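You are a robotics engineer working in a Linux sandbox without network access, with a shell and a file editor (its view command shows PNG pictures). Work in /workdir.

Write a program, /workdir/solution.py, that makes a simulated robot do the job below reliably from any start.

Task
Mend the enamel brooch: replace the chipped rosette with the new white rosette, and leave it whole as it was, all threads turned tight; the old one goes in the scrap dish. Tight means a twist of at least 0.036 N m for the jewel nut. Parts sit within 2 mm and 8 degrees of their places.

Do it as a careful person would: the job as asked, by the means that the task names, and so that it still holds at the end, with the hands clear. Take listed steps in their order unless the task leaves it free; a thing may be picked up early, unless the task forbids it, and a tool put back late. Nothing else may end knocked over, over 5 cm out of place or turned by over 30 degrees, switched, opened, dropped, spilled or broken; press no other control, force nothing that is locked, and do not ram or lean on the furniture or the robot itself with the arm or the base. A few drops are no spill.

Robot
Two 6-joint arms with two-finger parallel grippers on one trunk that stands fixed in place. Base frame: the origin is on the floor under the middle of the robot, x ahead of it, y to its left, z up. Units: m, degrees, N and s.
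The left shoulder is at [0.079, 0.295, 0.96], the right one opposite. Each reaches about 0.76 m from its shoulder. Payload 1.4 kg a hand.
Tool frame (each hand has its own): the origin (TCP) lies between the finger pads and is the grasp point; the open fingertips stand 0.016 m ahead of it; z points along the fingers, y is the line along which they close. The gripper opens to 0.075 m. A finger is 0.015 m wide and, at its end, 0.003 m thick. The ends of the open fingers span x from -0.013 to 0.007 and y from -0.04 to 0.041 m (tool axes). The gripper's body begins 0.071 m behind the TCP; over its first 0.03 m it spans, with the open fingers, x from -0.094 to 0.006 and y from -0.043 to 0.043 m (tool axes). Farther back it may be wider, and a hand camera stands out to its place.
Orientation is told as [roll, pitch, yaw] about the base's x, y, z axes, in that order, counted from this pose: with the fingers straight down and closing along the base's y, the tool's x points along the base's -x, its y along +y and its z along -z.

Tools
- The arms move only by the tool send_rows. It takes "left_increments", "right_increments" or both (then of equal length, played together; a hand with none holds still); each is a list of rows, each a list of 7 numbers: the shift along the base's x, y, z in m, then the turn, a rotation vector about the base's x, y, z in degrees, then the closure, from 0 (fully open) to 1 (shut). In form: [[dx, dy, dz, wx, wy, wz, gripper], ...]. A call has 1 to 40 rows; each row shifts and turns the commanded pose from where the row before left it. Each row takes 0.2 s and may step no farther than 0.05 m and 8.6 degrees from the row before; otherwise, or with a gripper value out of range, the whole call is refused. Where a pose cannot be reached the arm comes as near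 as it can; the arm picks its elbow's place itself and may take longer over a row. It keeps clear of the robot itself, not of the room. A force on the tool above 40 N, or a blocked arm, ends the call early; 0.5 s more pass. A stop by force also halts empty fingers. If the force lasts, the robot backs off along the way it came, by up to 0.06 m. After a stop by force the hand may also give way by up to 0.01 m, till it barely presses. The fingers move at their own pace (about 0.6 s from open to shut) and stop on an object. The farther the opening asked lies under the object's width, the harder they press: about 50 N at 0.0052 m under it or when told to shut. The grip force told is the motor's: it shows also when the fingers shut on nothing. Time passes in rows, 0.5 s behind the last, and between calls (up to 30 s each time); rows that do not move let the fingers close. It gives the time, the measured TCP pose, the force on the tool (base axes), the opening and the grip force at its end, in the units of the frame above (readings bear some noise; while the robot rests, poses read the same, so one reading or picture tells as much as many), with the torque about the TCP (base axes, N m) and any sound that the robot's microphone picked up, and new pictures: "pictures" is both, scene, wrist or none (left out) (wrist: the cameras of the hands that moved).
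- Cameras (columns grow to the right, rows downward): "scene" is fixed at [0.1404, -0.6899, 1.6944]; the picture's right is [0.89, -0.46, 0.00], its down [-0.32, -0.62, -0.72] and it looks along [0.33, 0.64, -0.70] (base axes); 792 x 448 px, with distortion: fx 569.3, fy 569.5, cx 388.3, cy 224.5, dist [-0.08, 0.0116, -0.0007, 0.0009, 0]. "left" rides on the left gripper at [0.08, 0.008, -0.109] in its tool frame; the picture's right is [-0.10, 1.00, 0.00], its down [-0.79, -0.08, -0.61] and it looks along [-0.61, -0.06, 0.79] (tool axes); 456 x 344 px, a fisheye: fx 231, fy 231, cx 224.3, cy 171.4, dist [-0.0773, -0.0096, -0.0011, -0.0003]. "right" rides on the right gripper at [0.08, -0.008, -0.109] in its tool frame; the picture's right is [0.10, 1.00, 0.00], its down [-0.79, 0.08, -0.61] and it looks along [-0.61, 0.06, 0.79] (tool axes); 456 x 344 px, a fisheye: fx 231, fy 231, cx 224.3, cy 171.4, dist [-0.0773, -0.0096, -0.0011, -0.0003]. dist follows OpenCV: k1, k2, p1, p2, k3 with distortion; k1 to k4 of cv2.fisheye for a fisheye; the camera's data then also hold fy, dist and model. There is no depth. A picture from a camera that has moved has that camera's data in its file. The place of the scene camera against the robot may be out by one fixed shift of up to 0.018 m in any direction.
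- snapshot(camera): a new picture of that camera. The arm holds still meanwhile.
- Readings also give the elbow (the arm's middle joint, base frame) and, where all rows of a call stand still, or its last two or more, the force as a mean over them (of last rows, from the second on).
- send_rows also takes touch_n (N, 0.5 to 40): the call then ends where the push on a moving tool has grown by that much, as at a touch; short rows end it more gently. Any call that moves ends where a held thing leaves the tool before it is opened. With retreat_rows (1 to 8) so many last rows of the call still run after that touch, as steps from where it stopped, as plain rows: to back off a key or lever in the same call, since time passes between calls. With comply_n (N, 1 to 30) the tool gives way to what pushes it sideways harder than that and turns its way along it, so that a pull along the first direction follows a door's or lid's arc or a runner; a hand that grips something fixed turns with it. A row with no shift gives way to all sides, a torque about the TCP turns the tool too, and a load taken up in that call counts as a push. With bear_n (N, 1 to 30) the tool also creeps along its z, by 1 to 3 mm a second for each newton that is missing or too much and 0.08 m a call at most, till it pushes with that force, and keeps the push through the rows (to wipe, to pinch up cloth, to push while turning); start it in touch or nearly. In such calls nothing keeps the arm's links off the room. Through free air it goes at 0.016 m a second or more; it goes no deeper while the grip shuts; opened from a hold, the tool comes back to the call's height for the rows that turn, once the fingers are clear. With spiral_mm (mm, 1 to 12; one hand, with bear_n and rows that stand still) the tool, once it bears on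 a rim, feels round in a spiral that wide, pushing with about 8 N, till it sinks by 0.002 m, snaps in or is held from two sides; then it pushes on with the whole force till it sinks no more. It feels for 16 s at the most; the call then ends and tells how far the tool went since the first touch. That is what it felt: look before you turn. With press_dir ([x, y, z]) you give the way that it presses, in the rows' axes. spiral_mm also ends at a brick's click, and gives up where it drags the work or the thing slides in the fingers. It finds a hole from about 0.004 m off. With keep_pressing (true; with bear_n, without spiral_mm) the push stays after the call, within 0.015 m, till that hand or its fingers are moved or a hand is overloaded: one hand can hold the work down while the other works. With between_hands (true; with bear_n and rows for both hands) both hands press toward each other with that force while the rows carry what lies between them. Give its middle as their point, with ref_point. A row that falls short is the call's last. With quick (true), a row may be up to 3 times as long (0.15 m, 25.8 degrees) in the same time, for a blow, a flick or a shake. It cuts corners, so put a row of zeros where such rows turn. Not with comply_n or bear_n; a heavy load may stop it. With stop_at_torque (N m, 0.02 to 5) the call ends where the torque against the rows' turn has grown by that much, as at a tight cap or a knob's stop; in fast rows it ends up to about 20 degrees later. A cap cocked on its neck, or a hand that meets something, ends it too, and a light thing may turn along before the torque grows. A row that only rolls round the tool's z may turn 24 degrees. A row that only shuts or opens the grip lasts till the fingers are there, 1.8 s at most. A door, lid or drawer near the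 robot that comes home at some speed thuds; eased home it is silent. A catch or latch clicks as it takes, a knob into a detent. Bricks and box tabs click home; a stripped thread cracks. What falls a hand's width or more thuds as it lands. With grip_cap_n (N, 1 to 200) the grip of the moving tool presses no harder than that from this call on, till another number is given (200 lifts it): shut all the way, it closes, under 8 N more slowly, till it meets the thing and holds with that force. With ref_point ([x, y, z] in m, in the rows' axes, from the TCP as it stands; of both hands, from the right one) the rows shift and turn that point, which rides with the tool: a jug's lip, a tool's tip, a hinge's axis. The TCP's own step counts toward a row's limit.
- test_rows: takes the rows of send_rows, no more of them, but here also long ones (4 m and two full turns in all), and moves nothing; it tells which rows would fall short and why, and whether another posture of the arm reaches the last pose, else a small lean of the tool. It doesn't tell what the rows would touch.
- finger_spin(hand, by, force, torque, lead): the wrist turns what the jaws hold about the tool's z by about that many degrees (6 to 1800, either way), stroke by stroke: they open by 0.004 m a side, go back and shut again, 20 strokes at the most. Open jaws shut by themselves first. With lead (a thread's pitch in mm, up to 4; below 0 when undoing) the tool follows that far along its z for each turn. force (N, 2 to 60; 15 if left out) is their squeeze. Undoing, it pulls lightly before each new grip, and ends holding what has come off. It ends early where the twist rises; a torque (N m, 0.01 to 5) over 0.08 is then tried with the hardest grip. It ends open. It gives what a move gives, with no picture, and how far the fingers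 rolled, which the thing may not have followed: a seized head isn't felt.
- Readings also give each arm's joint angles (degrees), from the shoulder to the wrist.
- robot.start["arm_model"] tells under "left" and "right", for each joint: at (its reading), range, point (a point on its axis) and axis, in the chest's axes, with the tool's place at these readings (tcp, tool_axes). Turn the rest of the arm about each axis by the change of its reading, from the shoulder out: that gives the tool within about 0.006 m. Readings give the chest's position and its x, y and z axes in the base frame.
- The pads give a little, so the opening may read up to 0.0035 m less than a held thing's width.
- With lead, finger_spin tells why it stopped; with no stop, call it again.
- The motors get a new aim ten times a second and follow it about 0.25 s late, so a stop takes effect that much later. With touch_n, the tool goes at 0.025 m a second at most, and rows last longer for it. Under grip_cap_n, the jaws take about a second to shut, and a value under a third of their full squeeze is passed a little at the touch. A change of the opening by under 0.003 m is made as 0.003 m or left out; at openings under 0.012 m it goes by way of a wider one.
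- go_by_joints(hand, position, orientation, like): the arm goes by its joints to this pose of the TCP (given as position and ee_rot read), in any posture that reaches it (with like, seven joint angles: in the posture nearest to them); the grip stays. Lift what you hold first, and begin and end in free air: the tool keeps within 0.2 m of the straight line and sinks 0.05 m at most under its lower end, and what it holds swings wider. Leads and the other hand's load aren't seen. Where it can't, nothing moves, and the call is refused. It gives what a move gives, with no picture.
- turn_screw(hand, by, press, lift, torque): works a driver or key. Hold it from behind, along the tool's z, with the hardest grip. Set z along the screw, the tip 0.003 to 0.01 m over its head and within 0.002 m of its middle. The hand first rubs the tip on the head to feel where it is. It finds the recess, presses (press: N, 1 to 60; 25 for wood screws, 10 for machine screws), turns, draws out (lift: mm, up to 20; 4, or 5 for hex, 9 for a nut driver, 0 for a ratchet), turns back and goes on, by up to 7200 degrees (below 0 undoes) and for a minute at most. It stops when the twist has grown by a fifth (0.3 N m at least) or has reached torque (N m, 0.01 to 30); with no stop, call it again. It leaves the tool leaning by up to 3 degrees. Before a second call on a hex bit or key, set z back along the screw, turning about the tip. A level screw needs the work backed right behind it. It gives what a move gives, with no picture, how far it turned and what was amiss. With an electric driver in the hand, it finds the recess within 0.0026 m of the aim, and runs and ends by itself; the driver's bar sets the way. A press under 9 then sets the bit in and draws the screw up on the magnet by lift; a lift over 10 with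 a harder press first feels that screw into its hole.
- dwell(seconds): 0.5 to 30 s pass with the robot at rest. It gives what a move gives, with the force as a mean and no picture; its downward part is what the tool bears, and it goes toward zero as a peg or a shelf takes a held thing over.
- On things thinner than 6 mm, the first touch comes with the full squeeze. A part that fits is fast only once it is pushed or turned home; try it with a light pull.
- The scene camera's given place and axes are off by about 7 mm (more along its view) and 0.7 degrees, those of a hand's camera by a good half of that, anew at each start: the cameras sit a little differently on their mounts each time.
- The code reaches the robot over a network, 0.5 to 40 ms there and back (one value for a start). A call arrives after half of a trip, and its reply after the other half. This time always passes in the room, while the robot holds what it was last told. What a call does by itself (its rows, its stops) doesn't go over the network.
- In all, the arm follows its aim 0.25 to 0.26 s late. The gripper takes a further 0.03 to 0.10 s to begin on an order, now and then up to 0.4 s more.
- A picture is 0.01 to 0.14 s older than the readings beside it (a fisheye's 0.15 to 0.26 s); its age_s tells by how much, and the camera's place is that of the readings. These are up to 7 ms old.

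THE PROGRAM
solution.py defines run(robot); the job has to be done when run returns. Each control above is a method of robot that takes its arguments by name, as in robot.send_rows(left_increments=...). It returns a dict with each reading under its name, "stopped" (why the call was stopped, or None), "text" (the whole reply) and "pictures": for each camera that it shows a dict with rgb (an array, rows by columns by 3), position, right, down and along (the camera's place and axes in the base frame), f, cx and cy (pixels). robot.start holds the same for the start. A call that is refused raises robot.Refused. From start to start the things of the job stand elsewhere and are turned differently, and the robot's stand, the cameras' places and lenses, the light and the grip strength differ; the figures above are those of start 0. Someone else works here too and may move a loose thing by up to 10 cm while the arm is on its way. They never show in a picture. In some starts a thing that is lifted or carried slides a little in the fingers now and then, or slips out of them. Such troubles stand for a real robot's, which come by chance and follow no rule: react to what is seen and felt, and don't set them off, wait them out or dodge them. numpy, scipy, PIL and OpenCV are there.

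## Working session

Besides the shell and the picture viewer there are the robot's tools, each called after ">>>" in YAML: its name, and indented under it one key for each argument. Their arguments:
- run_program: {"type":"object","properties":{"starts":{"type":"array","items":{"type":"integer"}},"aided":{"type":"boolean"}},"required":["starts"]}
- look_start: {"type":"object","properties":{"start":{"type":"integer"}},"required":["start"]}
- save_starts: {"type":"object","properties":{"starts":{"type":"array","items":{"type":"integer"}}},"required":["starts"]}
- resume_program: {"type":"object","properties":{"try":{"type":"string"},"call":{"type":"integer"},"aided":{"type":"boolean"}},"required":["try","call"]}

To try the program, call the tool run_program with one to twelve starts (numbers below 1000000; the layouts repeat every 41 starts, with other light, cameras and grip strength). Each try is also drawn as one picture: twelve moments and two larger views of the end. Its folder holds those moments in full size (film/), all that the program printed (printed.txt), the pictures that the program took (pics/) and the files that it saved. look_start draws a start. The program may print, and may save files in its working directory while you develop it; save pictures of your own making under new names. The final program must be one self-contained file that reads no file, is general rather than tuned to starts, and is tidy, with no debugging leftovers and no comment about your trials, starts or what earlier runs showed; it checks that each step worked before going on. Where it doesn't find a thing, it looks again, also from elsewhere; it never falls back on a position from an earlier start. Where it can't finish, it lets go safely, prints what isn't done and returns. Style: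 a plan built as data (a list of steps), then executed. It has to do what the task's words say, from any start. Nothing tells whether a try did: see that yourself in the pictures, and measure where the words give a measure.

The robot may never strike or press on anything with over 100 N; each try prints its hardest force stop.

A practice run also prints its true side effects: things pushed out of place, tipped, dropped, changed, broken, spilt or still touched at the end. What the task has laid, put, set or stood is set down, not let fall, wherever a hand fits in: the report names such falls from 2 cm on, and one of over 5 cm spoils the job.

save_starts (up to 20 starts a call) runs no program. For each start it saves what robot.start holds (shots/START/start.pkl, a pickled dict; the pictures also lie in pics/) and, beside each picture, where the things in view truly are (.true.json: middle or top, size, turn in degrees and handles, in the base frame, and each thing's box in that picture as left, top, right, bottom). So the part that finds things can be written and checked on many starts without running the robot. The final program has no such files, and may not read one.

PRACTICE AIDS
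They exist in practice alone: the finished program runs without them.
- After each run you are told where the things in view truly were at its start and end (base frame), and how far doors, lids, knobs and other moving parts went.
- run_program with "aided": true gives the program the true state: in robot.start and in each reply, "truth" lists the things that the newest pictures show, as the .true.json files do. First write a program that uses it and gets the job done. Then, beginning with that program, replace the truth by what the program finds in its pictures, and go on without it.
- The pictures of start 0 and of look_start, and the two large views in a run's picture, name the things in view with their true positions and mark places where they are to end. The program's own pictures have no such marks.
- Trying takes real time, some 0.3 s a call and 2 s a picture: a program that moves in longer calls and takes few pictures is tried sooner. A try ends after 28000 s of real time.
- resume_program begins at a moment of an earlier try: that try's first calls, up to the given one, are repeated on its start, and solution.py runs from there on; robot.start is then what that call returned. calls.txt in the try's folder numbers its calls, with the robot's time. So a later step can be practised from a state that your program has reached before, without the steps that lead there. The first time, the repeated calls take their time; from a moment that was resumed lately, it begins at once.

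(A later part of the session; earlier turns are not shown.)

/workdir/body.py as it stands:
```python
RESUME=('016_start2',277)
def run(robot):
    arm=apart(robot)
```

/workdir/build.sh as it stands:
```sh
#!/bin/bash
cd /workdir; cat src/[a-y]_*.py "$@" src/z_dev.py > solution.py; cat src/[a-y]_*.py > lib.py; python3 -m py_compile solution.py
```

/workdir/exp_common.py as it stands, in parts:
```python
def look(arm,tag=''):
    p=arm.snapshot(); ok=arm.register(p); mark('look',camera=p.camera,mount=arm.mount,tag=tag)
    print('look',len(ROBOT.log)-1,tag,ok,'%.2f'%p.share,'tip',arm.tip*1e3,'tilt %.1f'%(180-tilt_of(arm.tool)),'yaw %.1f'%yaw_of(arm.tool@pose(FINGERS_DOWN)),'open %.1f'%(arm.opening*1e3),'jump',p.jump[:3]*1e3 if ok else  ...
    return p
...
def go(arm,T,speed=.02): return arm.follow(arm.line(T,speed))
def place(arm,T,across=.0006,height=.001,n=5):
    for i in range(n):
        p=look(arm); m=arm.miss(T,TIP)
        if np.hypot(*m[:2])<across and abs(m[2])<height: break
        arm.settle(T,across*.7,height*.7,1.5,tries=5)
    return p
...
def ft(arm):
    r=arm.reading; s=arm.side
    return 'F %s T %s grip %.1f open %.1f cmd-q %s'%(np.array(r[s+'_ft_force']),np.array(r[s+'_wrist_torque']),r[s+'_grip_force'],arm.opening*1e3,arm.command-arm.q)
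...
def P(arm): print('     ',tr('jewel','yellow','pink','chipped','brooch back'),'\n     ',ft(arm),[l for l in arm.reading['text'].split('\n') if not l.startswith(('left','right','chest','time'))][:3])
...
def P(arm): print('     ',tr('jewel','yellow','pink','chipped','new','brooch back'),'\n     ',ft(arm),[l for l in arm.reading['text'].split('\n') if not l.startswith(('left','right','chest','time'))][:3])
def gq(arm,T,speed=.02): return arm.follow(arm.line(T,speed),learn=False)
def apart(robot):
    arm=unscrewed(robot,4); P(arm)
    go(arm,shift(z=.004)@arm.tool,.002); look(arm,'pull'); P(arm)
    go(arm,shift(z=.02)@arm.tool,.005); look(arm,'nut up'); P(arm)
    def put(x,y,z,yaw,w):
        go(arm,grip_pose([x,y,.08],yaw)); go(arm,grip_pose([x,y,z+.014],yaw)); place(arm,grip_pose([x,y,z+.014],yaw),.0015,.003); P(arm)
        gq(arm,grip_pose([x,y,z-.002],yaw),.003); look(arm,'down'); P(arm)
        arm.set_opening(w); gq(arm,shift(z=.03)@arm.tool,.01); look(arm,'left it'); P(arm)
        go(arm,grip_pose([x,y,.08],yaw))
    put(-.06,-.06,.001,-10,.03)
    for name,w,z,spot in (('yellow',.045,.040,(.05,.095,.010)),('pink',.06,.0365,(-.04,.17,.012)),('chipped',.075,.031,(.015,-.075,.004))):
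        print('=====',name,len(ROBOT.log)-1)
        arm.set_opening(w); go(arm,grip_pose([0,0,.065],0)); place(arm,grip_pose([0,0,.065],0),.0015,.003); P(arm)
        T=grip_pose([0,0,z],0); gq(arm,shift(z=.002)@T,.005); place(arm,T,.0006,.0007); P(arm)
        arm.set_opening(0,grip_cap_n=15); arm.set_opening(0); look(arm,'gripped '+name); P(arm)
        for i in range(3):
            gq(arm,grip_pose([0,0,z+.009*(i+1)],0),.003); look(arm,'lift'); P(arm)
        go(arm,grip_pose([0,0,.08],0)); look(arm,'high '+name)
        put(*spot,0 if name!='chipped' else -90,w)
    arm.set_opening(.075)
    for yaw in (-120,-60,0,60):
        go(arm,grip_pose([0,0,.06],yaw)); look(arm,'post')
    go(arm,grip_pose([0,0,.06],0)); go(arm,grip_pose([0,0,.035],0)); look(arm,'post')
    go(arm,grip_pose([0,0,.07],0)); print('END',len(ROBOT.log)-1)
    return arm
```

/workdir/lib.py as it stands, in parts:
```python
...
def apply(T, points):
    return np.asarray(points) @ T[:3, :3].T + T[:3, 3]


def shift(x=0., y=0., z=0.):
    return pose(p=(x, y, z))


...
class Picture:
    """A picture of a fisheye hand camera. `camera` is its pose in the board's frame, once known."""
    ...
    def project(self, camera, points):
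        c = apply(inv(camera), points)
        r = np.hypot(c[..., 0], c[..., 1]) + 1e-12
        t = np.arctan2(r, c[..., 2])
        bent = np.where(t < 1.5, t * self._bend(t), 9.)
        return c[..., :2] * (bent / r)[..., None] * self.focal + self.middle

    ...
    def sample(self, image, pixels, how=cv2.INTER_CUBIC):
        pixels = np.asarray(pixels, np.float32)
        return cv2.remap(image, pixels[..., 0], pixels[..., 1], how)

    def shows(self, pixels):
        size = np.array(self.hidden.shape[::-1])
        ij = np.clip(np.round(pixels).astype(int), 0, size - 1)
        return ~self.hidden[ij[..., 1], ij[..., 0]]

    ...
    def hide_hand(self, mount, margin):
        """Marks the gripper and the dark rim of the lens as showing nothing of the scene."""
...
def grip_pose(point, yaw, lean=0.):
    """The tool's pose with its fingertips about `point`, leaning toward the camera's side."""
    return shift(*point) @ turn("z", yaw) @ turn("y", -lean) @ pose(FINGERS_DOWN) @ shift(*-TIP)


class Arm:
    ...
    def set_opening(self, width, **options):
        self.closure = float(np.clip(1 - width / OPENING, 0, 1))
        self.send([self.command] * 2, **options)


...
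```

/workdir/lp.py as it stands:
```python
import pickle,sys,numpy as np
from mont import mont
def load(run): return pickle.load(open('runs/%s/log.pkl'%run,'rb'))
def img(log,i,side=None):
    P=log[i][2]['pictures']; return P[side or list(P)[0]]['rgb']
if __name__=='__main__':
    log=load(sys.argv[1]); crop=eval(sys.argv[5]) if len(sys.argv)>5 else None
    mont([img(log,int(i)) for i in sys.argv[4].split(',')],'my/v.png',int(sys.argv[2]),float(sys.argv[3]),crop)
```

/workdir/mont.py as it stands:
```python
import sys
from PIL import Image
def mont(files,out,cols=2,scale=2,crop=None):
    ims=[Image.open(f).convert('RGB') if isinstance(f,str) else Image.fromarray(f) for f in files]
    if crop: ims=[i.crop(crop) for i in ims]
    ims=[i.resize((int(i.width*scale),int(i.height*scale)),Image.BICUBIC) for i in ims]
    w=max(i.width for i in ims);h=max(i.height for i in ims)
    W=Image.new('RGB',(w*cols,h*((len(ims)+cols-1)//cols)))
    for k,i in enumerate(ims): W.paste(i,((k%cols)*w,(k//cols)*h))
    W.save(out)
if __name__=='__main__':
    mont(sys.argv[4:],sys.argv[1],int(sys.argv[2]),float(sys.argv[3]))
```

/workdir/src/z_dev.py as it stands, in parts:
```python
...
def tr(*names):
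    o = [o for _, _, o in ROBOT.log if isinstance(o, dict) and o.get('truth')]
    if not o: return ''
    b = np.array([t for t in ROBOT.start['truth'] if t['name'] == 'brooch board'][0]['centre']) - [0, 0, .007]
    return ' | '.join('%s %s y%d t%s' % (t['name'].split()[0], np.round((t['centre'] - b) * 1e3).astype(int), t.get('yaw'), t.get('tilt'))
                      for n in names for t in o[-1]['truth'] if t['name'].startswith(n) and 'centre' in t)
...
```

```bash
cd /workdir; sed -n '/live/,$p' runs/017_start2/printed.txt | grep -v '^      F' | sed 's/| new \[-40  95  11\] y-80 t0//; s/jewel \[-59 -61   6\] y-122 t0 | yellow \[49 92 11\] y-74 t0//' | cut -c1-170 | head -120
```

```text
---- live from here
look 277  True 0.72 tip [-1.04 -0.98 64.36] tilt 0.2 yaw 0.0 open 59.5 jump [0.81 0.16 0.82]
       | pink [-1 -1 35] y-88 t0 | chipped [-1 -1 30] y-89 t0  | brooch [-12  -1  32] y-90 t0 
look 279  True 0.75 tip [-0.37 -1.6  40.57] tilt 0.2 yaw 0.0 open 59.5 jump [0.55 0.11 0.16]
look 283  True 0.76 tip [-0.29  0.55 36.19] tilt 0.3 yaw -0.8 open 59.5 jump [0.15 0.78 0.33]
look 285  True 0.73 tip [-0.25  0.21 36.17] tilt 0.3 yaw -0.2 open 59.5 jump [0.19 0.03 0.03]
       | pink [-1 -1 35] y-88 t0 | chipped [-1 -1 30] y-89 t0  | brooch [-12  -1  32] y-90 t0 
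look 288 gripped pink True 0.71 tip [-0.34  0.3  36.17] tilt 0.3 yaw -0.2 open 42.2 jump [0.38 0.02 0.18]
       | pink [-1  0 35] y-89 t0 | chipped [-1 -1 30] y-89 t0  | brooch [-12  -1  32] y-90 t0 
look 290 lift True 0.73 tip [-0.7   0.61 43.51] tilt 0.3 yaw -0.2 open 42.2 jump [-0.59 -0.08 -1.25]
       | pink [-1  0 43] y-88 t0 | chipped [-1 -1 30] y-89 t0  | brooch [-12   0  32] y-90 t0 
look 292 lift True 0.72 tip [-0.84  0.67 52.37] tilt 0.5 yaw -0.2 open 42.2 jump [-0.26  0.01 -0.71]
       | pink [-1  0 52] y-88 t0 | chipped [-1 -1 30] y-89 t0  | brooch [-12   0  32] y-90 t0 
look 294 lift True 0.72 tip [-1.09  1.03 61.61] tilt 0.7 yaw -0.1 open 42.2 jump [-0.22  0.15 -0.65]
       | pink [-1  0 61] y-88 t1 | chipped [-1 -1 30] y-89 t0  | brooch [-12   0  32] y-90 t0 
look 296 high pink True 0.76 tip [ 0.13 -0.14 79.74] tilt 0.3 yaw -0.1 open 42.2 jump [-0.54 -0.2  -0.47]
look 299  True 0.57 tip [-44.2  168.76  26.27] tilt 0.7 yaw 0.6 open 42.2 jump [ 2.78 -2.53 -0.29]
look 302  True 0.56 tip [-41.34 168.61  25.94] tilt 0.1 yaw -0.2 open 42.2 jump [ 0.63 -0.71 -0.36]
look 304  True 0.56 tip [-39.37 170.06  25.16] tilt 0.6 yaw -0.1 open 42.2 jump [0.08 0.29 0.08]
       | pink [-39 170  24] y-89 t1 | chipped [-1 -1 30] y-89 t0  | brooch [-12   0  32] y-90 t0 
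look 306 down False 0.45 tip [-40.59 170.21  11.42] tilt 0.3 yaw 0.3 open 42.2 jump 
       | pink [-41 170  11] y-88 t1 | chipped [-1 -1 30] y-89 t0  | brooch [-12   0  32] y-90 t0 
look 309 left it False 0.53 tip [-42.94 170.52  41.94] tilt 0.4 yaw 0.3 open 60.2 jump 
       | pink [-41 170  11] y-88 t0 | chipped [-1 -1 30] y-89 t0  | brooch [-12   0  32] y-90 t0 
===== chipped 310
look 313  False 0.53 tip [-0.72 -0.37 66.38] tilt 0.6 yaw 0.6 open 75.0 jump 
       | pink [-41 170  11] y-88 t0 | chipped [-1 -1 30] y-89 t0  | brooch [-12   0  32] y-90 t0 
look 315  True 0.60 tip [ 2.7 -0.5 33.2] tilt 0.6 yaw -0.3 open 75.0 jump [-1.24  0.86  0.78]
look 321  True 0.63 tip [ 0.33  0.01 30.94] tilt 0.5 yaw -0.1 open 75.0 jump [-0.74 -0.05 -0.86]
       | pink [-41 170  11] y-88 t0 | chipped [-1 -1 30] y-89 t0  | brooch [-12   0  32] y-90 t0 
look 324 gripped chipped True 0.56 tip [ 0.45 -0.1  31.02] tilt 0.6 yaw -0.1 open 57.3 jump [-0.02  0.07 -0.08]
       | pink [-41 170  11] y-88 t0 | chipped [-1  0 30] y-89 t0  | brooch [-12   0  32] y-90 t0 
look 326 lift False 0.54 tip [-0.41  0.21 37.5 ] tilt 0.4 yaw 0.2 open 57.3 jump 
       | pink [-41 170  11] y-88 t0 | chipped [-1  0 37] y-89 t1  | brooch [-12   0  32] y-90 t0 
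look 328 lift False 0.50 tip [-0.52  0.2  45.69] tilt 0.4 yaw 0.2 open 57.3 jump 
       | pink [-41 170  11] y-88 t0 | chipped [-1  0 45] y-89 t1  | brooch [-12   0  32] y-90 t0 
look 330 lift False 0.52 tip [-2.11  0.83 53.28] tilt 0.9 yaw 0.1 open 57.3 jump 
       | pink [-41 170  11] y-88 t0 | chipped [-2  1 52] y-89 t1  | brooch [-12   0  32] y-90 t0 
look 332 high chipped False 0.51 tip [ 0.45 -0.75 77.93] tilt 0.3 yaw 0.1 open 57.3 jump 
real 67 cpu 7 calls 333
Traceback (most recent call last):
  File "solution.py", line 793, in run
    try: _run(ROBOT)
         ~~~~^^^^^^^
  File "solution.py", line 745, in run
    arm=apart(robot)
  File "solution.py", line 736, in apart
    put(*spot,0 if name!='chipped' else -90,w)
    ~~~^^^^^^^^^^^^^^^^^^^^^^^^^^^^^^^^^^^^^^^
  File "solution.py", line 723, in put
    go(arm,grip_pose([x,y,.08],yaw)); go(arm,grip_pose([x,y,z+.014],yaw)); place(arm,grip_pose([x,y,z+.014],yaw),.0015,.003); P(arm)
    ~~^^^^^^^^^^^^^^^^^^^^^^^^^^^^^^
  File "solution.py", line 669, in go
    def go(arm,T,speed=.02): return arm.follow(arm.line(T,speed))
                                    ~~~~~~~~~~^^^^^^^^^^^^^^^^^^^
  File "solution.py", line 580, in follow
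    steps = np.diff(np.vstack([start, path]), axis=0)
                    ~~~~~~~~~^^^^^^^^^^^^^^^
ValueError: all the input array dimensions except for the concatenation axis must match exactly, but along dimension 1, the array at index 0 has size 6 and the array at i
```

```bash
cd /workdir; sed -i "s/0 if name!='chipped' else -90/0 if name!='chipped' else 45/" exp_common.py
sed -i "s/RESUME=.*/RESUME=('017_start2',332)/" body.py; ./build.sh exp_common.py body.py
```

```text
(no output)
```

>>> resume_program:
  try: "017_start2"
  call: 332
  aided: true

```text
start 2: the program crashed; ended at 530 s after 10 calls; force stops 0; side effects: none; picture: runs/018_start2/film.png
truly, at the start (base frame, m): new white rosette middle [0.368, 0.125, 0.77], turned -80.0 degrees; pink rosette middle [0.408, 0.03, 0.794], turned -90.0 degrees; yellow rosette middle [0.408, 0.03, 0.8], turned -90.0 degrees; jewel nut middle [0.408, 0.03, 0.809], turned -90.0 degrees; chipped rosette middle [0.408, 0.03, 0.789], turned -90.0 degrees; scrap dish top [0.428, -0.13, 0.763], turned 180.0 degrees; brooch back middle [0.397, 0.03, 0.791], turned -90.0 degrees; scrap dish middle [0.428, -0.13, 0.768], turned -90.0 degrees; brooch board middle [0.408, 0.03, 0.766], turned -90.0 degrees; orange earring card middle [0.58, 0.25, 0.753], turned -85.0 degrees; brooch leaflet middle [0.652, -0.02, 0.883], turned -90.0 degrees; padded mailer middle [0.63, -0.32, 0.757], turned -88.0 degrees; purple earring card middle [0.665, 0.245, 0.753], turned -94.0 degrees
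truly, at the end (base frame, m): new white rosette middle [0.368, 0.125, 0.77], turned -80.0 degrees; pink rosette middle [0.367, 0.2, 0.77], turned -88.0 degrees; yellow rosette middle [0.457, 0.122, 0.77], turned -74.0 degrees; jewel nut middle [0.349, -0.031, 0.765], turned -122.0 degrees; chipped rosette middle [0.424, -0.045, 0.762], turned -44.0 degrees; scrap dish top [0.428, -0.133, 0.763], turned 179.0 degrees; brooch back middle [0.396, 0.03, 0.791], turned -90.0 degrees; scrap dish middle [0.428, -0.133, 0.768], turned -91.0 degrees; brooch board middle [0.408, 0.03, 0.766], turned -90.0 degrees; brooch leaflet middle [0.652, -0.02, 0.883], turned -90.0 degrees; orange earring card middle [0.58, 0.25, 0.753], turned -85.0 degrees; padded mailer middle [0.63, -0.32, 0.757], turned -88.0 degrees; purple earring card middle [0.665, 0.245, 0.753], turned -94.0 degrees; scarf middle [0.464, -0.544, 0.773], its own corners [[0.435, -0.571, 0.755], [0.385, -0.63, 0.797], [0.397, -0.458, 0.75], [0.499, -0.441, 0.75]], 23% lying open; label printer print button middle [0.869, 0.012, 0.837], slid to -0.0 (shut 0.0, open 0.002); green earring card middle [0.75, 0.25, 0.753], turned -88.0 degrees
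truly, parts that move: label printer print button slides from 0 (shut) to 2 (open) mm: -0 at the start, -0 to -0 on the way, -0 at the end
1 open 57.3 jump 
look 335  False 0.50 tip [ 16.05 -74.94  18.52] tilt 0.3 yaw 45.0 open 57.3 jump 
      jewel [-59 -61   6] y-122 t0 | yellow [49 92 11] y-74 t0 | pink [-41 170  11] y-88 t0 | chipped [ 17 -76  17] y-44 t1 | new [-40  95  11] y-80 t0 | brooch [-12   0  32] y-90 t0 
      F [-2.2  0.5 -0.2] T [ 0.    0.02 -0.01] grip 14.7 open 57.3 cmd-q [-0.03 -0.47  1.45 -0.95  0.21 -0.22] []
look 337 down False 0.43 tip [ 16.01 -74.8    5.32] tilt 0.4 yaw 45.0 open 57.3 jump 
      jewel [-59 -61   6] y-122 t0 | yellow [49 92 11] y-74 t0 | pink [-41 170  11] y-88 t0 | chipped [ 16 -75   3] y-44 t1 | new [-40  95  11] y-80 t0 | brooch [-12   0  32] y-90 t0 
      F [ 2.9 -2.1  2. ] T [ 0.01 -0.06  0.01] grip 14.4 open 57.3 cmd-q [-0.02 -0.1   1.19 -1.    0.2  -0.21] []
look 340 left it False 0.53 tip [ 12.84 -72.34  28.06] tilt 0.7 yaw 45.1 open 75.0 jump 
      jewel [-59 -61   6] y-122 t0 | yellow [49 92 11] y-74 t0 | pink [-41 170  11] y-88 t0 | chipped [ 16 -75   3] y-44 t0 | new [-40  95  11] y-80 t0 | brooch [-12   0  32] y-90 t0 
      F [ 4.6 -3.3 -0.1] T [ 0.04  0.01 -0.02] grip 0.0 open 75.0 cmd-q [-0.1  -0.46 -0.08 -0.21 -0.05 -0.29] []
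real 30 cpu 8 calls 343
Traceback (most recent call last):
  File "solution.py", line 793, in run
    try: _run(ROBOT)
         ~~~~^^^^^^^
  File "solution.py", line 745, in run
    arm=apart(robot)
  File "solution.py", line 739, in apart
    go(arm,grip_pose([0,0,.06],yaw)); look(arm,'post')
    ~~^^^^^^^^^^^^^^^^^^^^^^^^^^^^^^
  File "solution.py", line 669, in go
    def go(arm,T,speed=.02): return arm.follow(arm.line(T,speed))
                                    ~~~~~~~~~~^^^^^^^^^^^^^^^^^^^
  File "solution.py", line 580, in follow
    steps = np.diff(np.vstack([start, path]), axis=0)
                    ~~~~~~~~~^^^^^^^^^^^^^^^
ValueError: all the input array dimensions except for the concatenation axis must match exactly, but along dimension 1, the array at index 0 has size 6 and the array at index 1 has size 1
```

```bash
cd /workdir; sed -n '/live/,$p' runs/018_start2/printed.txt | grep '^look' | cut -c1-170 | head -120; python3 lp.py 018_start2 4 3.3 $(grep -E '^look [0-9]+ (post|gripped chipped|high chipped|high pink)' runs/018_start2/printed.txt | awk '{print $2}' | paste -sd,) "(170,70,290,180)"
```

```text
look 332 high chipped False 0.51 tip [ 0.45 -0.75 77.93] tilt 0.3 yaw 0.1 open 57.3 jump 
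look 335  False 0.50 tip [ 16.05 -74.94  18.52] tilt 0.3 yaw 45.0 open 57.3 jump 
look 337 down False 0.43 tip [ 16.01 -74.8    5.32] tilt 0.4 yaw 45.0 open 57.3 jump 
look 340 left it False 0.53 tip [ 12.84 -72.34  28.06] tilt 0.7 yaw 45.1 open 75.0 jump 
```

View /workdir/my/v.png

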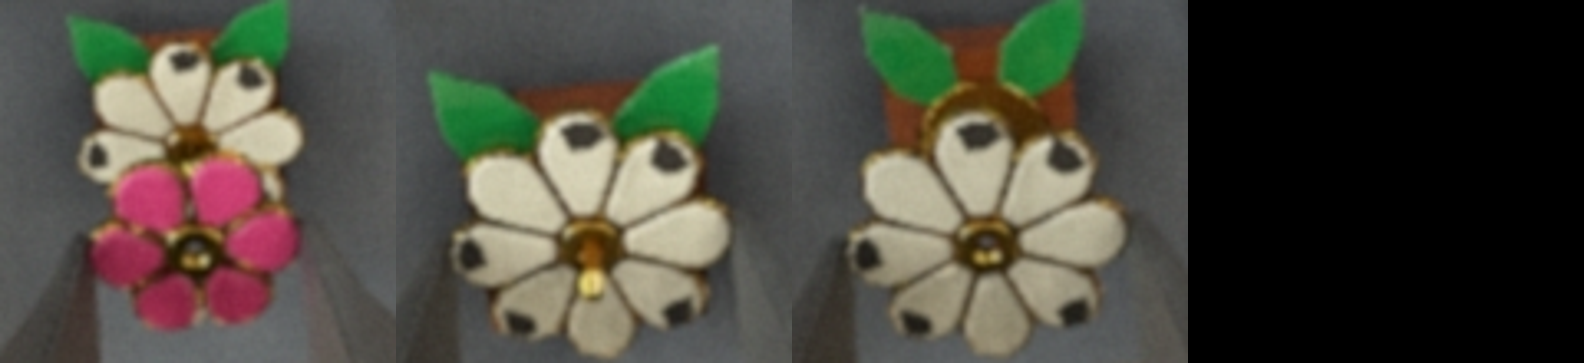

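```bash
cd /workdir; python3 - <<'E'
s=open('exp_common.py').read()
s=s.replace("""    for yaw in (-120,-60,0,60):
        go(arm,grip_pose([0,0,.06],yaw)); look(arm,'post')
    go(arm,grip_pose([0,0,.06],0)); go(arm,grip_pose([0,0,.035],0)); look(arm,'post')
""","""    global PEGS
    PEGS=PEGS[[2]]
    for yaw in (60,30,0,-30,-60,-90,-120):
        go(arm,grip_pose([0,0,.06],yaw)); look(arm,'post')
    go(arm,grip_pose([0,0,.06],0))
    for yaw in (0,-60,60):
        go(arm,grip_pose([0,0,.035],yaw)); look(arm,'post')
    go(arm,grip_pose([0,0,.06],0,20)); look(arm,'post')
    go(arm,grip_pose([0,0,.06],0,-15)); look(arm,'post')
""")
open('exp_common.py','w').write(s)
E
cat > body.py <<'E'
RESUME=('018_start2',342)
def run(robot):
    arm=apart(robot)
    T=grip_pose([-.04,.095,.0125],10)
    go(arm,grip_pose([-.04,.095,.07],10)); look(arm,'new');go(arm,shift(z=.02)@T); place(arm,shift(z=.02)@T,.0015,.003)
    gq(arm,shift(z=.002)@T,.005); place(arm,T,.0006,.0007); P(arm)
    arm.set_opening(0,grip_cap_n=15); arm.set_opening(0); look(arm,'gripped new'); P(arm)
    gq(arm,shift(z=.06)@T); go(arm,grip_pose([0,0,.07],0)); look(arm,'high new'); P(arm)
    T=grip_pose([0,0,.0555],0); go(arm,shift(z=.002)@T,.005); place(arm,T,.0004,.001); P(arm); print('OVER POST',len(ROBOT.log)-1)
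E
./build.sh exp_common.py body.py
```

```text
(no output)
```

>>> resume_program:
  try: "018_start2"
  call: 342
  aided: true

```text
start 2: the program crashed; ended at 577 s after 23 calls; force stops 0; side effects: none; picture: runs/019_start2/film.png
truly, at the start (base frame, m): new white rosette middle [0.368, 0.125, 0.77], turned -80.0 degrees; pink rosette middle [0.408, 0.03, 0.794], turned -90.0 degrees; yellow rosette middle [0.408, 0.03, 0.8], turned -90.0 degrees; jewel nut middle [0.408, 0.03, 0.809], turned -90.0 degrees; chipped rosette middle [0.408, 0.03, 0.789], turned -90.0 degrees; scrap dish top [0.428, -0.13, 0.763], turned 180.0 degrees; brooch back middle [0.397, 0.03, 0.791], turned -90.0 degrees; scrap dish middle [0.428, -0.13, 0.768], turned -90.0 degrees; brooch board middle [0.408, 0.03, 0.766], turned -90.0 degrees; orange earring card middle [0.58, 0.25, 0.753], turned -85.0 degrees; brooch leaflet middle [0.652, -0.02, 0.883], turned -90.0 degrees; padded mailer middle [0.63, -0.32, 0.757], turned -88.0 degrees; purple earring card middle [0.665, 0.245, 0.753], turned -94.0 degrees
truly, at the end (base frame, m): new white rosette middle [0.368, 0.125, 0.77], turned -80.0 degrees; pink rosette middle [0.367, 0.2, 0.77], turned -88.0 degrees; yellow rosette middle [0.457, 0.122, 0.77], turned -74.0 degrees; jewel nut middle [0.349, -0.031, 0.765], turned -122.0 degrees; chipped rosette middle [0.424, -0.045, 0.762], turned -44.0 degrees; scrap dish top [0.428, -0.133, 0.763], turned 179.0 degrees; brooch back middle [0.396, 0.03, 0.791], turned -90.0 degrees; brooch board middle [0.408, 0.03, 0.766], turned -90.0 degrees; scrap dish middle [0.428, -0.133, 0.768], turned -91.0 degrees; brooch leaflet middle [0.652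, -0.02, 0.883], turned -90.0 degrees; orange earring card middle [0.58, 0.25, 0.753], turned -85.0 degrees; purple earring card middle [0.665, 0.245, 0.753], turned -94.0 degrees; scarf middle [0.464, -0.544, 0.773], its own corners [[0.435, -0.571, 0.755], [0.385, -0.63, 0.797], [0.397, -0.458, 0.75], [0.499, -0.441, 0.75]], 23% lying open; green earring card middle [0.75, 0.25, 0.753], turned -88.0 degrees; padded mailer middle [0.63, -0.32, 0.757], turned -88.0 degrees; thank you card middle [0.65, 0.375, 0.75], turned -94.0 degrees
truly, parts that move: label printer print button slides from 0 (shut) to 2 (open) mm: -0 at the start, -0 to -0 on the way, -0 at the end
  ret = ret.dtype.type(ret / rcount)
look 346 post True 0.97 tip [-2.69  3.89 56.9 ] tilt 0.6 yaw 30.2 open 75.0 jump [ 0.84 -0.29  0.19]
look 348 post True 0.97 tip [-0.65  2.64 58.54] tilt 0.5 yaw 0.4 open 75.0 jump [-0.38 -0.73  0.37]
look 350 post True 0.94 tip [ 1.34  1.27 59.77] tilt 0.2 yaw -29.9 open 75.0 jump [-0.11 -1.    0.26]
look 352 post True 1.00 tip [ 1.61  1.43 58.12] tilt 0.2 yaw -59.5 open 75.0 jump [ 0.73  0.8  -0.44]
look 354 post True 1.00 tip [ 0.59  2.8  56.48] tilt 0.7 yaw -89.7 open 75.0 jump [ 1.35  0.15 -0.1 ]
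look 356 post True 0.98 tip [ 0.76  4.12 58.84] tilt 0.6 yaw -119.7 open 75.0 jump [ 2.68 -1.14 -0.02]
look 359 post True 0.92 tip [ 0.49  1.3  32.24] tilt 0.2 yaw 0.5 open 75.0 jump [-1.51  0.4   0.67]
look 361 post True 0.99 tip [ 1.5   0.02 35.53] tilt 0.0 yaw -60.1 open 75.0 jump [-0.17 -0.76 -0.16]
look 363 post True 1.00 tip [-0.83 -0.04 34.97] tilt 0.4 yaw 59.8 open 75.0 jump [-0.43 -0.23 -0.46]
look 365 post True 0.95 tip [-3.    1.28 58.27] tilt 19.7 yaw 0.0 open 75.0 jump [ 2.92 -0.31  0.02]
real 42 cpu 8 calls 366
Traceback (most recent call last):
  File "solution.py", line 805, in run
    try: _run(ROBOT)
         ~~~~^^^^^^^
  File "solution.py", line 751, in run
    arm=apart(robot)
  File "solution.py", line 746, in apart
    go(arm,grip_pose([0,0,.06],0,-15)); look(arm,'post')
    ~~^^^^^^^^^^^^^^^^^^^^^^^^^^^^^^^^
  File "solution.py", line 669, in go
    def go(arm,T,speed=.02): return arm.follow(arm.line(T,speed))
                                    ~~~~~~~~~~^^^^^^^^^^^^^^^^^^^
  File "solution.py", line 580, in follow
    steps = np.diff(np.vstack([start, path]), axis=0)
                    ~~~~~~~~~^^^^^^^^^^^^^^^
ValueError: all the input array dimensions except for the concatenation axis must match exactly, but along dimension 1, the array at index 0 has size 6 and the array at index 1 has size 1
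```

```bash
cd /workdir; sed -n '/live/,$p' runs/019_start2/printed.txt | grep -E '^look|OVER' | cut -c1-170 | head -120; python3 lp.py 019_start2 4 3.3 $(grep -E '^look [0-9]+ (post|gripped new|high new|new)' runs/019_start2/printed.txt | awk '{print $2}' | paste -sd,) "(170,70,290,180)"
```

```text
look 344 post True 1.00 tip [-0.45  1.6  57.85] tilt 0.5 yaw 60.1 open 75.0 jump [-2.58 -0.1   0.13]
look 346 post True 0.97 tip [-2.69  3.89 56.9 ] tilt 0.6 yaw 30.2 open 75.0 jump [ 0.84 -0.29  0.19]
look 348 post True 0.97 tip [-0.65  2.64 58.54] tilt 0.5 yaw 0.4 open 75.0 jump [-0.38 -0.73  0.37]
look 350 post True 0.94 tip [ 1.34  1.27 59.77] tilt 0.2 yaw -29.9 open 75.0 jump [-0.11 -1.    0.26]
look 352 post True 1.00 tip [ 1.61  1.43 58.12] tilt 0.2 yaw -59.5 open 75.0 jump [ 0.73  0.8  -0.44]
look 354 post True 1.00 tip [ 0.59  2.8  56.48] tilt 0.7 yaw -89.7 open 75.0 jump [ 1.35  0.15 -0.1 ]
look 356 post True 0.98 tip [ 0.76  4.12 58.84] tilt 0.6 yaw -119.7 open 75.0 jump [ 2.68 -1.14 -0.02]
look 359 post True 0.92 tip [ 0.49  1.3  32.24] tilt 0.2 yaw 0.5 open 75.0 jump [-1.51  0.4   0.67]
look 361 post True 0.99 tip [ 1.5   0.02 35.53] tilt 0.0 yaw -60.1 open 75.0 jump [-0.17 -0.76 -0.16]
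look 363 post True 1.00 tip [-0.83 -0.04 34.97] tilt 0.4 yaw 59.8 open 75.0 jump [-0.43 -0.23 -0.46]
look 365 post True 0.95 tip [-3.    1.28 58.27] tilt 19.7 yaw 0.0 open 75.0 jump [ 2.92 -0.31  0.02]
```

View /workdir/my/v.png

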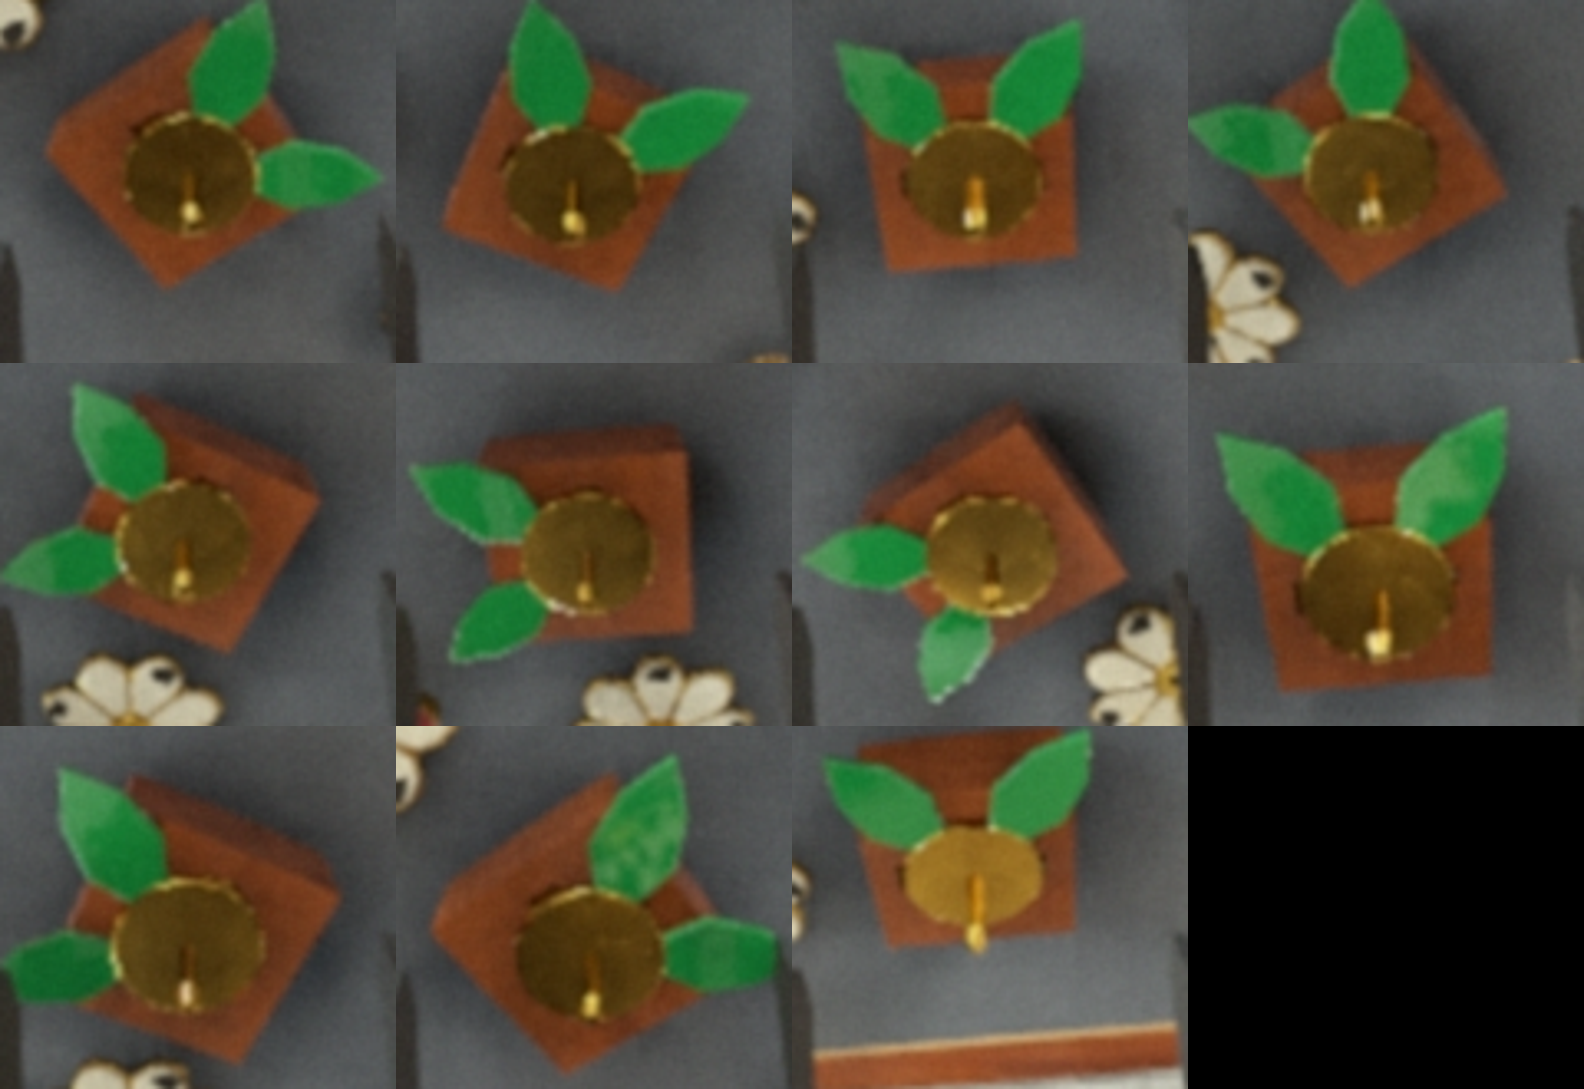

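```bash
cd /workdir; sed -i "/grip_pose(\[0,0,.06\],0,-15)/d" exp_common.py
sed -i "s/RESUME=.*/RESUME=('019_start2',365)/" body.py; ./build.sh exp_common.py body.py
```

```text
(no output)
```

>>> resume_program:
  try: "019_start2"
  call: 365
  aided: true

```text
start 2: the program ran to its end; ended at 633 s after 54 calls; force stops 0; side effects: fl large is still touched; picture: runs/020_start2/film.png
truly, at the start (base frame, m): new white rosette middle [0.368, 0.125, 0.77], turned -80.0 degrees; pink rosette middle [0.408, 0.03, 0.794], turned -90.0 degrees; yellow rosette middle [0.408, 0.03, 0.8], turned -90.0 degrees; jewel nut middle [0.408, 0.03, 0.809], turned -90.0 degrees; chipped rosette middle [0.408, 0.03, 0.789], turned -90.0 degrees; scrap dish top [0.428, -0.13, 0.763], turned 180.0 degrees; brooch back middle [0.397, 0.03, 0.791], turned -90.0 degrees; scrap dish middle [0.428, -0.13, 0.768], turned -90.0 degrees; brooch board middle [0.408, 0.03, 0.766], turned -90.0 degrees; orange earring card middle [0.58, 0.25, 0.753], turned -85.0 degrees; brooch leaflet middle [0.652, -0.02, 0.883], turned -90.0 degrees; padded mailer middle [0.63, -0.32, 0.757], turned -88.0 degrees; purple earring card middle [0.665, 0.245, 0.753], turned -94.0 degrees
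truly, at the end (base frame, m): new white rosette middle [0.409, 0.029, 0.812], turned -90.0 degrees; pink rosette middle [0.367, 0.2, 0.77], turned -88.0 degrees; yellow rosette middle [0.457, 0.122, 0.77], turned -74.0 degrees; jewel nut middle [0.349, -0.031, 0.765], turned -122.0 degrees; chipped rosette middle [0.424, -0.045, 0.762], turned -44.0 degrees; scrap dish top [0.428, -0.133, 0.763], turned 179.0 degrees; brooch back middle [0.396, 0.03, 0.791], turned -90.0 degrees; brooch board middle [0.408, 0.03, 0.766], turned -90.0 degrees; scrap dish middle [0.428, -0.133, 0.768], turned -91.0 degrees; brooch leaflet middle [0.652, -0.02, 0.883], turned -90.0 degrees; orange earring card middle [0.58, 0.25, 0.753], turned -85.0 degrees; purple earring card middle [0.665, 0.245, 0.753], turned -94.0 degrees; scarf middle [0.464, -0.544, 0.773], its own corners [[0.435, -0.571, 0.755], [0.385, -0.63, 0.797], [0.397, -0.458, 0.75], [0.499, -0.441, 0.75]], 23% lying open; green earring card middle [0.75, 0.25, 0.753], turned -88.0 degrees; padded mailer middle [0.63, -0.32, 0.757], turned -88.0 degrees; thank you card middle [0.65, 0.375, 0.75], turned -94.0 degrees
truly, parts that move: label printer print button slides from 0 (shut) to 2 (open) mm: -0 at the start, -0 to -0 on the way, -0 at the end
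8 new True 0.95 tip [-39.86  95.87  71.51] tilt 0.1 yaw 9.9 open 75.0 jump [-1.16 -0.3  -0.72]
look 370  True 0.81 tip [-42.06  97.03  30.8 ] tilt 0.5 yaw 9.9 open 75.0 jump [ 0.23 -0.14  0.47]
look 372  True 0.80 tip [-40.01  94.64  33.84] tilt 0.4 yaw 10.0 open 75.0 jump [-0.05 -0.31 -0.23]
look 374  True 0.81 tip [-40.78  95.03  13.16] tilt 0.5 yaw 10.0 open 75.0 jump [0.64 0.15 0.29]
look 380  True 0.86 tip [-39.62  95.51  12.92] tilt 0.1 yaw 9.6 open 75.0 jump [-0.14  0.53 -0.52]
look 382  True 0.84 tip [-40.14  94.61  12.46] tilt 0.4 yaw 9.9 open 75.0 jump [ 0.24 -0.22 -0.05]
      jewel [-59 -61   6] y-122 t0 | yellow [49 92 11] y-74 t0 | pink [-41 170  11] y-88 t0 | chipped [ 16 -75   3] y-44 t0 | new [-40  95  11] y-80 t0 | brooch [-12   0  32] y-90 t0 
      F [-0.6  0.2  0.5] T [0.01 0.   0.  ] grip 0.0 open 75.0 cmd-q [ 0.06 -0.43  0.87 -0.75  0.12 -0.33] []
look 385 gripped new True 0.84 tip [-40.11  94.62  12.54] tilt 0.4 yaw 9.9 open 57.3 jump [ 0.12 -0.06  0.03]
      jewel [-59 -61   6] y-122 t0 | yellow [49 92 11] y-74 t0 | pink [-41 170  11] y-88 t0 | chipped [ 16 -75   3] y-44 t0 | new [-40  94  11] y-80 t0 | brooch [-12   0  32] y-90 t0 
      F [0.8 0.5 0. ] T [-0.02  0.    0.  ] grip 14.1 open 57.3 cmd-q [ 0.07 -0.4   0.86 -0.74  0.08 -0.32] []
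look 388 high new True 0.97 tip [ 0.4  -0.71 69.58] tilt 0.2 yaw -0.1 open 57.3 jump [-0.47 -0.67  0.44]
      jewel [-59 -61   6] y-122 t0 | yellow [49 92 11] y-74 t0 | pink [-41 170  11] y-88 t0 | chipped [ 16 -75   3] y-44 t0 | new [ 1 -2 67] y-90 t0 | brooch [-12   0  32] y-90 t0 
      F [ 0.5 -0.2  0. ] T [-0.02  0.02 -0.03] grip 14.6 open 57.3 cmd-q [ 0.02 -0.36  0.7  -0.6   0.43 -0.18] []
look 390  True 0.95 tip [ 0.82 -0.84 59.84] tilt 0.3 yaw -0.1 open 57.3 jump [0.15 0.14 0.79]
look 396  True 0.96 tip [ 0.51 -0.56 55.62] tilt 0.3 yaw 0.6 open 57.3 jump [ 0.15 -0.1   0.51]
look 402  True 0.97 tip [ 1.32 -0.88 56.44] tilt 0.1 yaw 0.1 open 57.3 jump [-1.03 -0.47 -0.52]
look 408  True 0.96 tip [ 1.21 -0.7  56.44] tilt 0.1 yaw 0.1 open 57.3 jump [ 0.36 -0.24  0.18]
look 414  True 0.96 tip [-1.02  1.33 54.24] tilt 1.3 yaw -0.3 open 57.3 jump [-0.6   0.35 -0.59]
      jewel [-59 -61   6] y-122 t0 | yellow [49 92 11] y-74 t0 | pink [-41 170  11] y-88 t0 | chipped [ 16 -75   3] y-44 t0 | new [ 1 -1 53] y-90 t1 | brooch [-12   0  32] y-90 t0 
      F [-2.4  1.1 -0.8] T [ 0.    0.01 -0.05] grip 14.2 open 57.3 cmd-q [-0.02 -0.46  0.93 -0.67  0.07 -0.34] []
OVER POST 419
real 54 cpu 8 calls 420
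```

```bash
cd /workdir; sed -n '/live/,$p' runs/020_start2/printed.txt | grep -v '^      F' | sed 's/jewel.*chipped[^|]*//' | cut -c1-170 | head -50
cat > rect.py <<'E'
import pickle,numpy as np,cv2
from lib import *
from mont import mont
def looks(run):
    log=pickle.load(open('runs/%s/log.pkl'%run,'rb')); notes=pickle.load(open('runs/%s/notes.pkl'%run,'rb')); out={}
    for i,a,k in notes:
        if a[0]=='look':
            side=list(log[i][2]['pictures'])[0]
            op=[o for _,_,o in log[:i+1] if side+'_gripper_width' in o][-1][side+'_gripper_width']
            p=Picture(log[i][2]['pictures'][side],op); p.camera=k['camera']; p.mount=k['mount']; p.tag=k['tag']; p.truth=log[i][2].get('truth'); p.hide_hand(p.mount,3); out[i]=p
    return out
def rect(p,T,half=.06,res=.0002,img=None):
    u=np.arange(-half,half+res/2,res); x,y=np.meshgrid(u,u,indexing='ij')
    uv=p.project(p.camera,apply(T,np.stack([x,y,0*x],-1)))
    return p.sample(p.rgb if img is None else img,uv),p.shows(uv)
if __name__=='__main__':
    L=looks('020_start2'); ims=[]
    for z in (.024,.026,.028,.046,.048,.05):
        a=[rect(p,shift(z=z),.06,.00025)[0] for p in L.values() if p.tag=='post']
        ims.append(np.clip(np.mean(a,0)*1.5,0,255).astype(np.uint8))
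    mont(ims,'my/v.png',3,1)
E
python3 rect.py
```

```text
---- live from here
look 365 post True 0.95 tip [-3.    1.28 58.27] tilt 19.7 yaw 0.0 open 75.0 jump [ 2.92 -0.31  0.02]
END 366
look 368 new True 0.95 tip [-39.86  95.87  71.51] tilt 0.1 yaw 9.9 open 75.0 jump [-1.16 -0.3  -0.72]
look 370  True 0.81 tip [-42.06  97.03  30.8 ] tilt 0.5 yaw 9.9 open 75.0 jump [ 0.23 -0.14  0.47]
look 372  True 0.80 tip [-40.01  94.64  33.84] tilt 0.4 yaw 10.0 open 75.0 jump [-0.05 -0.31 -0.23]
look 374  True 0.81 tip [-40.78  95.03  13.16] tilt 0.5 yaw 10.0 open 75.0 jump [0.64 0.15 0.29]
look 380  True 0.86 tip [-39.62  95.51  12.92] tilt 0.1 yaw 9.6 open 75.0 jump [-0.14  0.53 -0.52]
look 382  True 0.84 tip [-40.14  94.61  12.46] tilt 0.4 yaw 9.9 open 75.0 jump [ 0.24 -0.22 -0.05]
      | new [-40  95  11] y-80 t0 | brooch [-12   0  32] y-90 t0 
look 385 gripped new True 0.84 tip [-40.11  94.62  12.54] tilt 0.4 yaw 9.9 open 57.3 jump [ 0.12 -0.06  0.03]
      | new [-40  94  11] y-80 t0 | brooch [-12   0  32] y-90 t0 
look 388 high new True 0.97 tip [ 0.4  -0.71 69.58] tilt 0.2 yaw -0.1 open 57.3 jump [-0.47 -0.67  0.44]
      | new [ 1 -2 67] y-90 t0 | brooch [-12   0  32] y-90 t0 
look 390  True 0.95 tip [ 0.82 -0.84 59.84] tilt 0.3 yaw -0.1 open 57.3 jump [0.15 0.14 0.79]
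look 396  True 0.96 tip [ 0.51 -0.56 55.62] tilt 0.3 yaw 0.6 open 57.3 jump [ 0.15 -0.1   0.51]
look 402  True 0.97 tip [ 1.32 -0.88 56.44] tilt 0.1 yaw 0.1 open 57.3 jump [-1.03 -0.47 -0.52]
look 408  True 0.96 tip [ 1.21 -0.7  56.44] tilt 0.1 yaw 0.1 open 57.3 jump [ 0.36 -0.24  0.18]
look 414  True 0.96 tip [-1.02  1.33 54.24] tilt 1.3 yaw -0.3 open 57.3 jump [-0.6   0.35 -0.59]
      | new [ 1 -1 53] y-90 t1 | brooch [-12   0  32] y-90 t0 
OVER POST 419
real 54 cpu 8 calls 420
```

View /workdir/my/v.png

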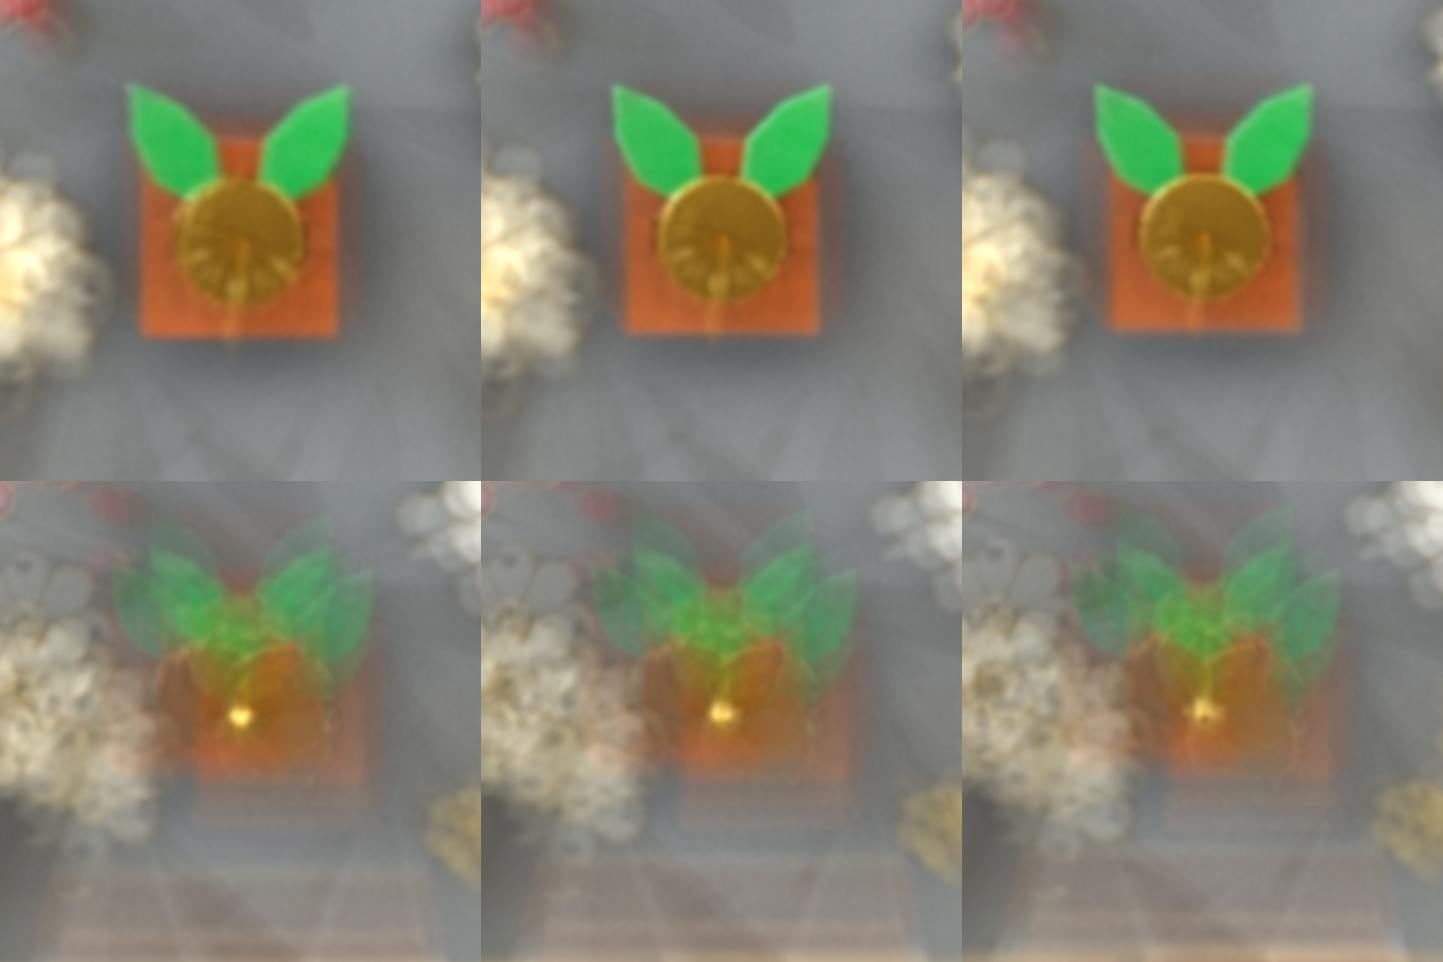

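```bash
cd /workdir; cat >> exp_common.py <<'E'
def with_new(robot):
    arm=apart(robot)
    T=grip_pose([-.04,.095,.0125],10)
    go(arm,grip_pose([-.04,.095,.07],10)); look(arm,'new');go(arm,shift(z=.02)@T); place(arm,shift(z=.02)@T,.0015,.003)
    gq(arm,shift(z=.002)@T,.005); place(arm,T,.0006,.0007); P(arm)
    arm.set_opening(0,grip_cap_n=15); arm.set_opening(0); look(arm,'gripped new'); P(arm)
    gq(arm,shift(z=.06)@T); go(arm,grip_pose([0,0,.07],0)); look(arm,'high new'); P(arm)
    return arm
def P(arm): print('     ',tr(*WATCH),'\n     ',ft(arm),[l for l in arm.reading['text'].split('\n') if not l.startswith(('left','right','chest','time'))][:3])
WATCH=('new','brooch back')
E
cat > body.py <<'E'
RESUME=('020_start2',388)
def run(robot):
    arm=with_new(robot); print(arm.pulse,arm.friction)
    rng=np.random.default_rng(1)
    for i in range(20):
        r=[0,1,1.5,2,2.5,3,3.5][i%7]*1e-3; a=rng.uniform(0,6.28); c=np.array([-.0013+r*np.cos(a),.0011+r*np.sin(a)])
        T=grip_pose([*c,.057],0); gq(arm,T,.005); place(arm,T,.001,.001,2); print('TRIAL',r*1e3,(c-[-.0013,.0011])*1e3); look(arm,'before')
        gq(arm,shift(z=-.009)@arm.tool,.002); look(arm,'after'); P(arm)
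        gq(arm,shift(z=.02)@arm.tool,.005)
E
./build.sh exp_common.py body.py
```

```text
(no output)
```

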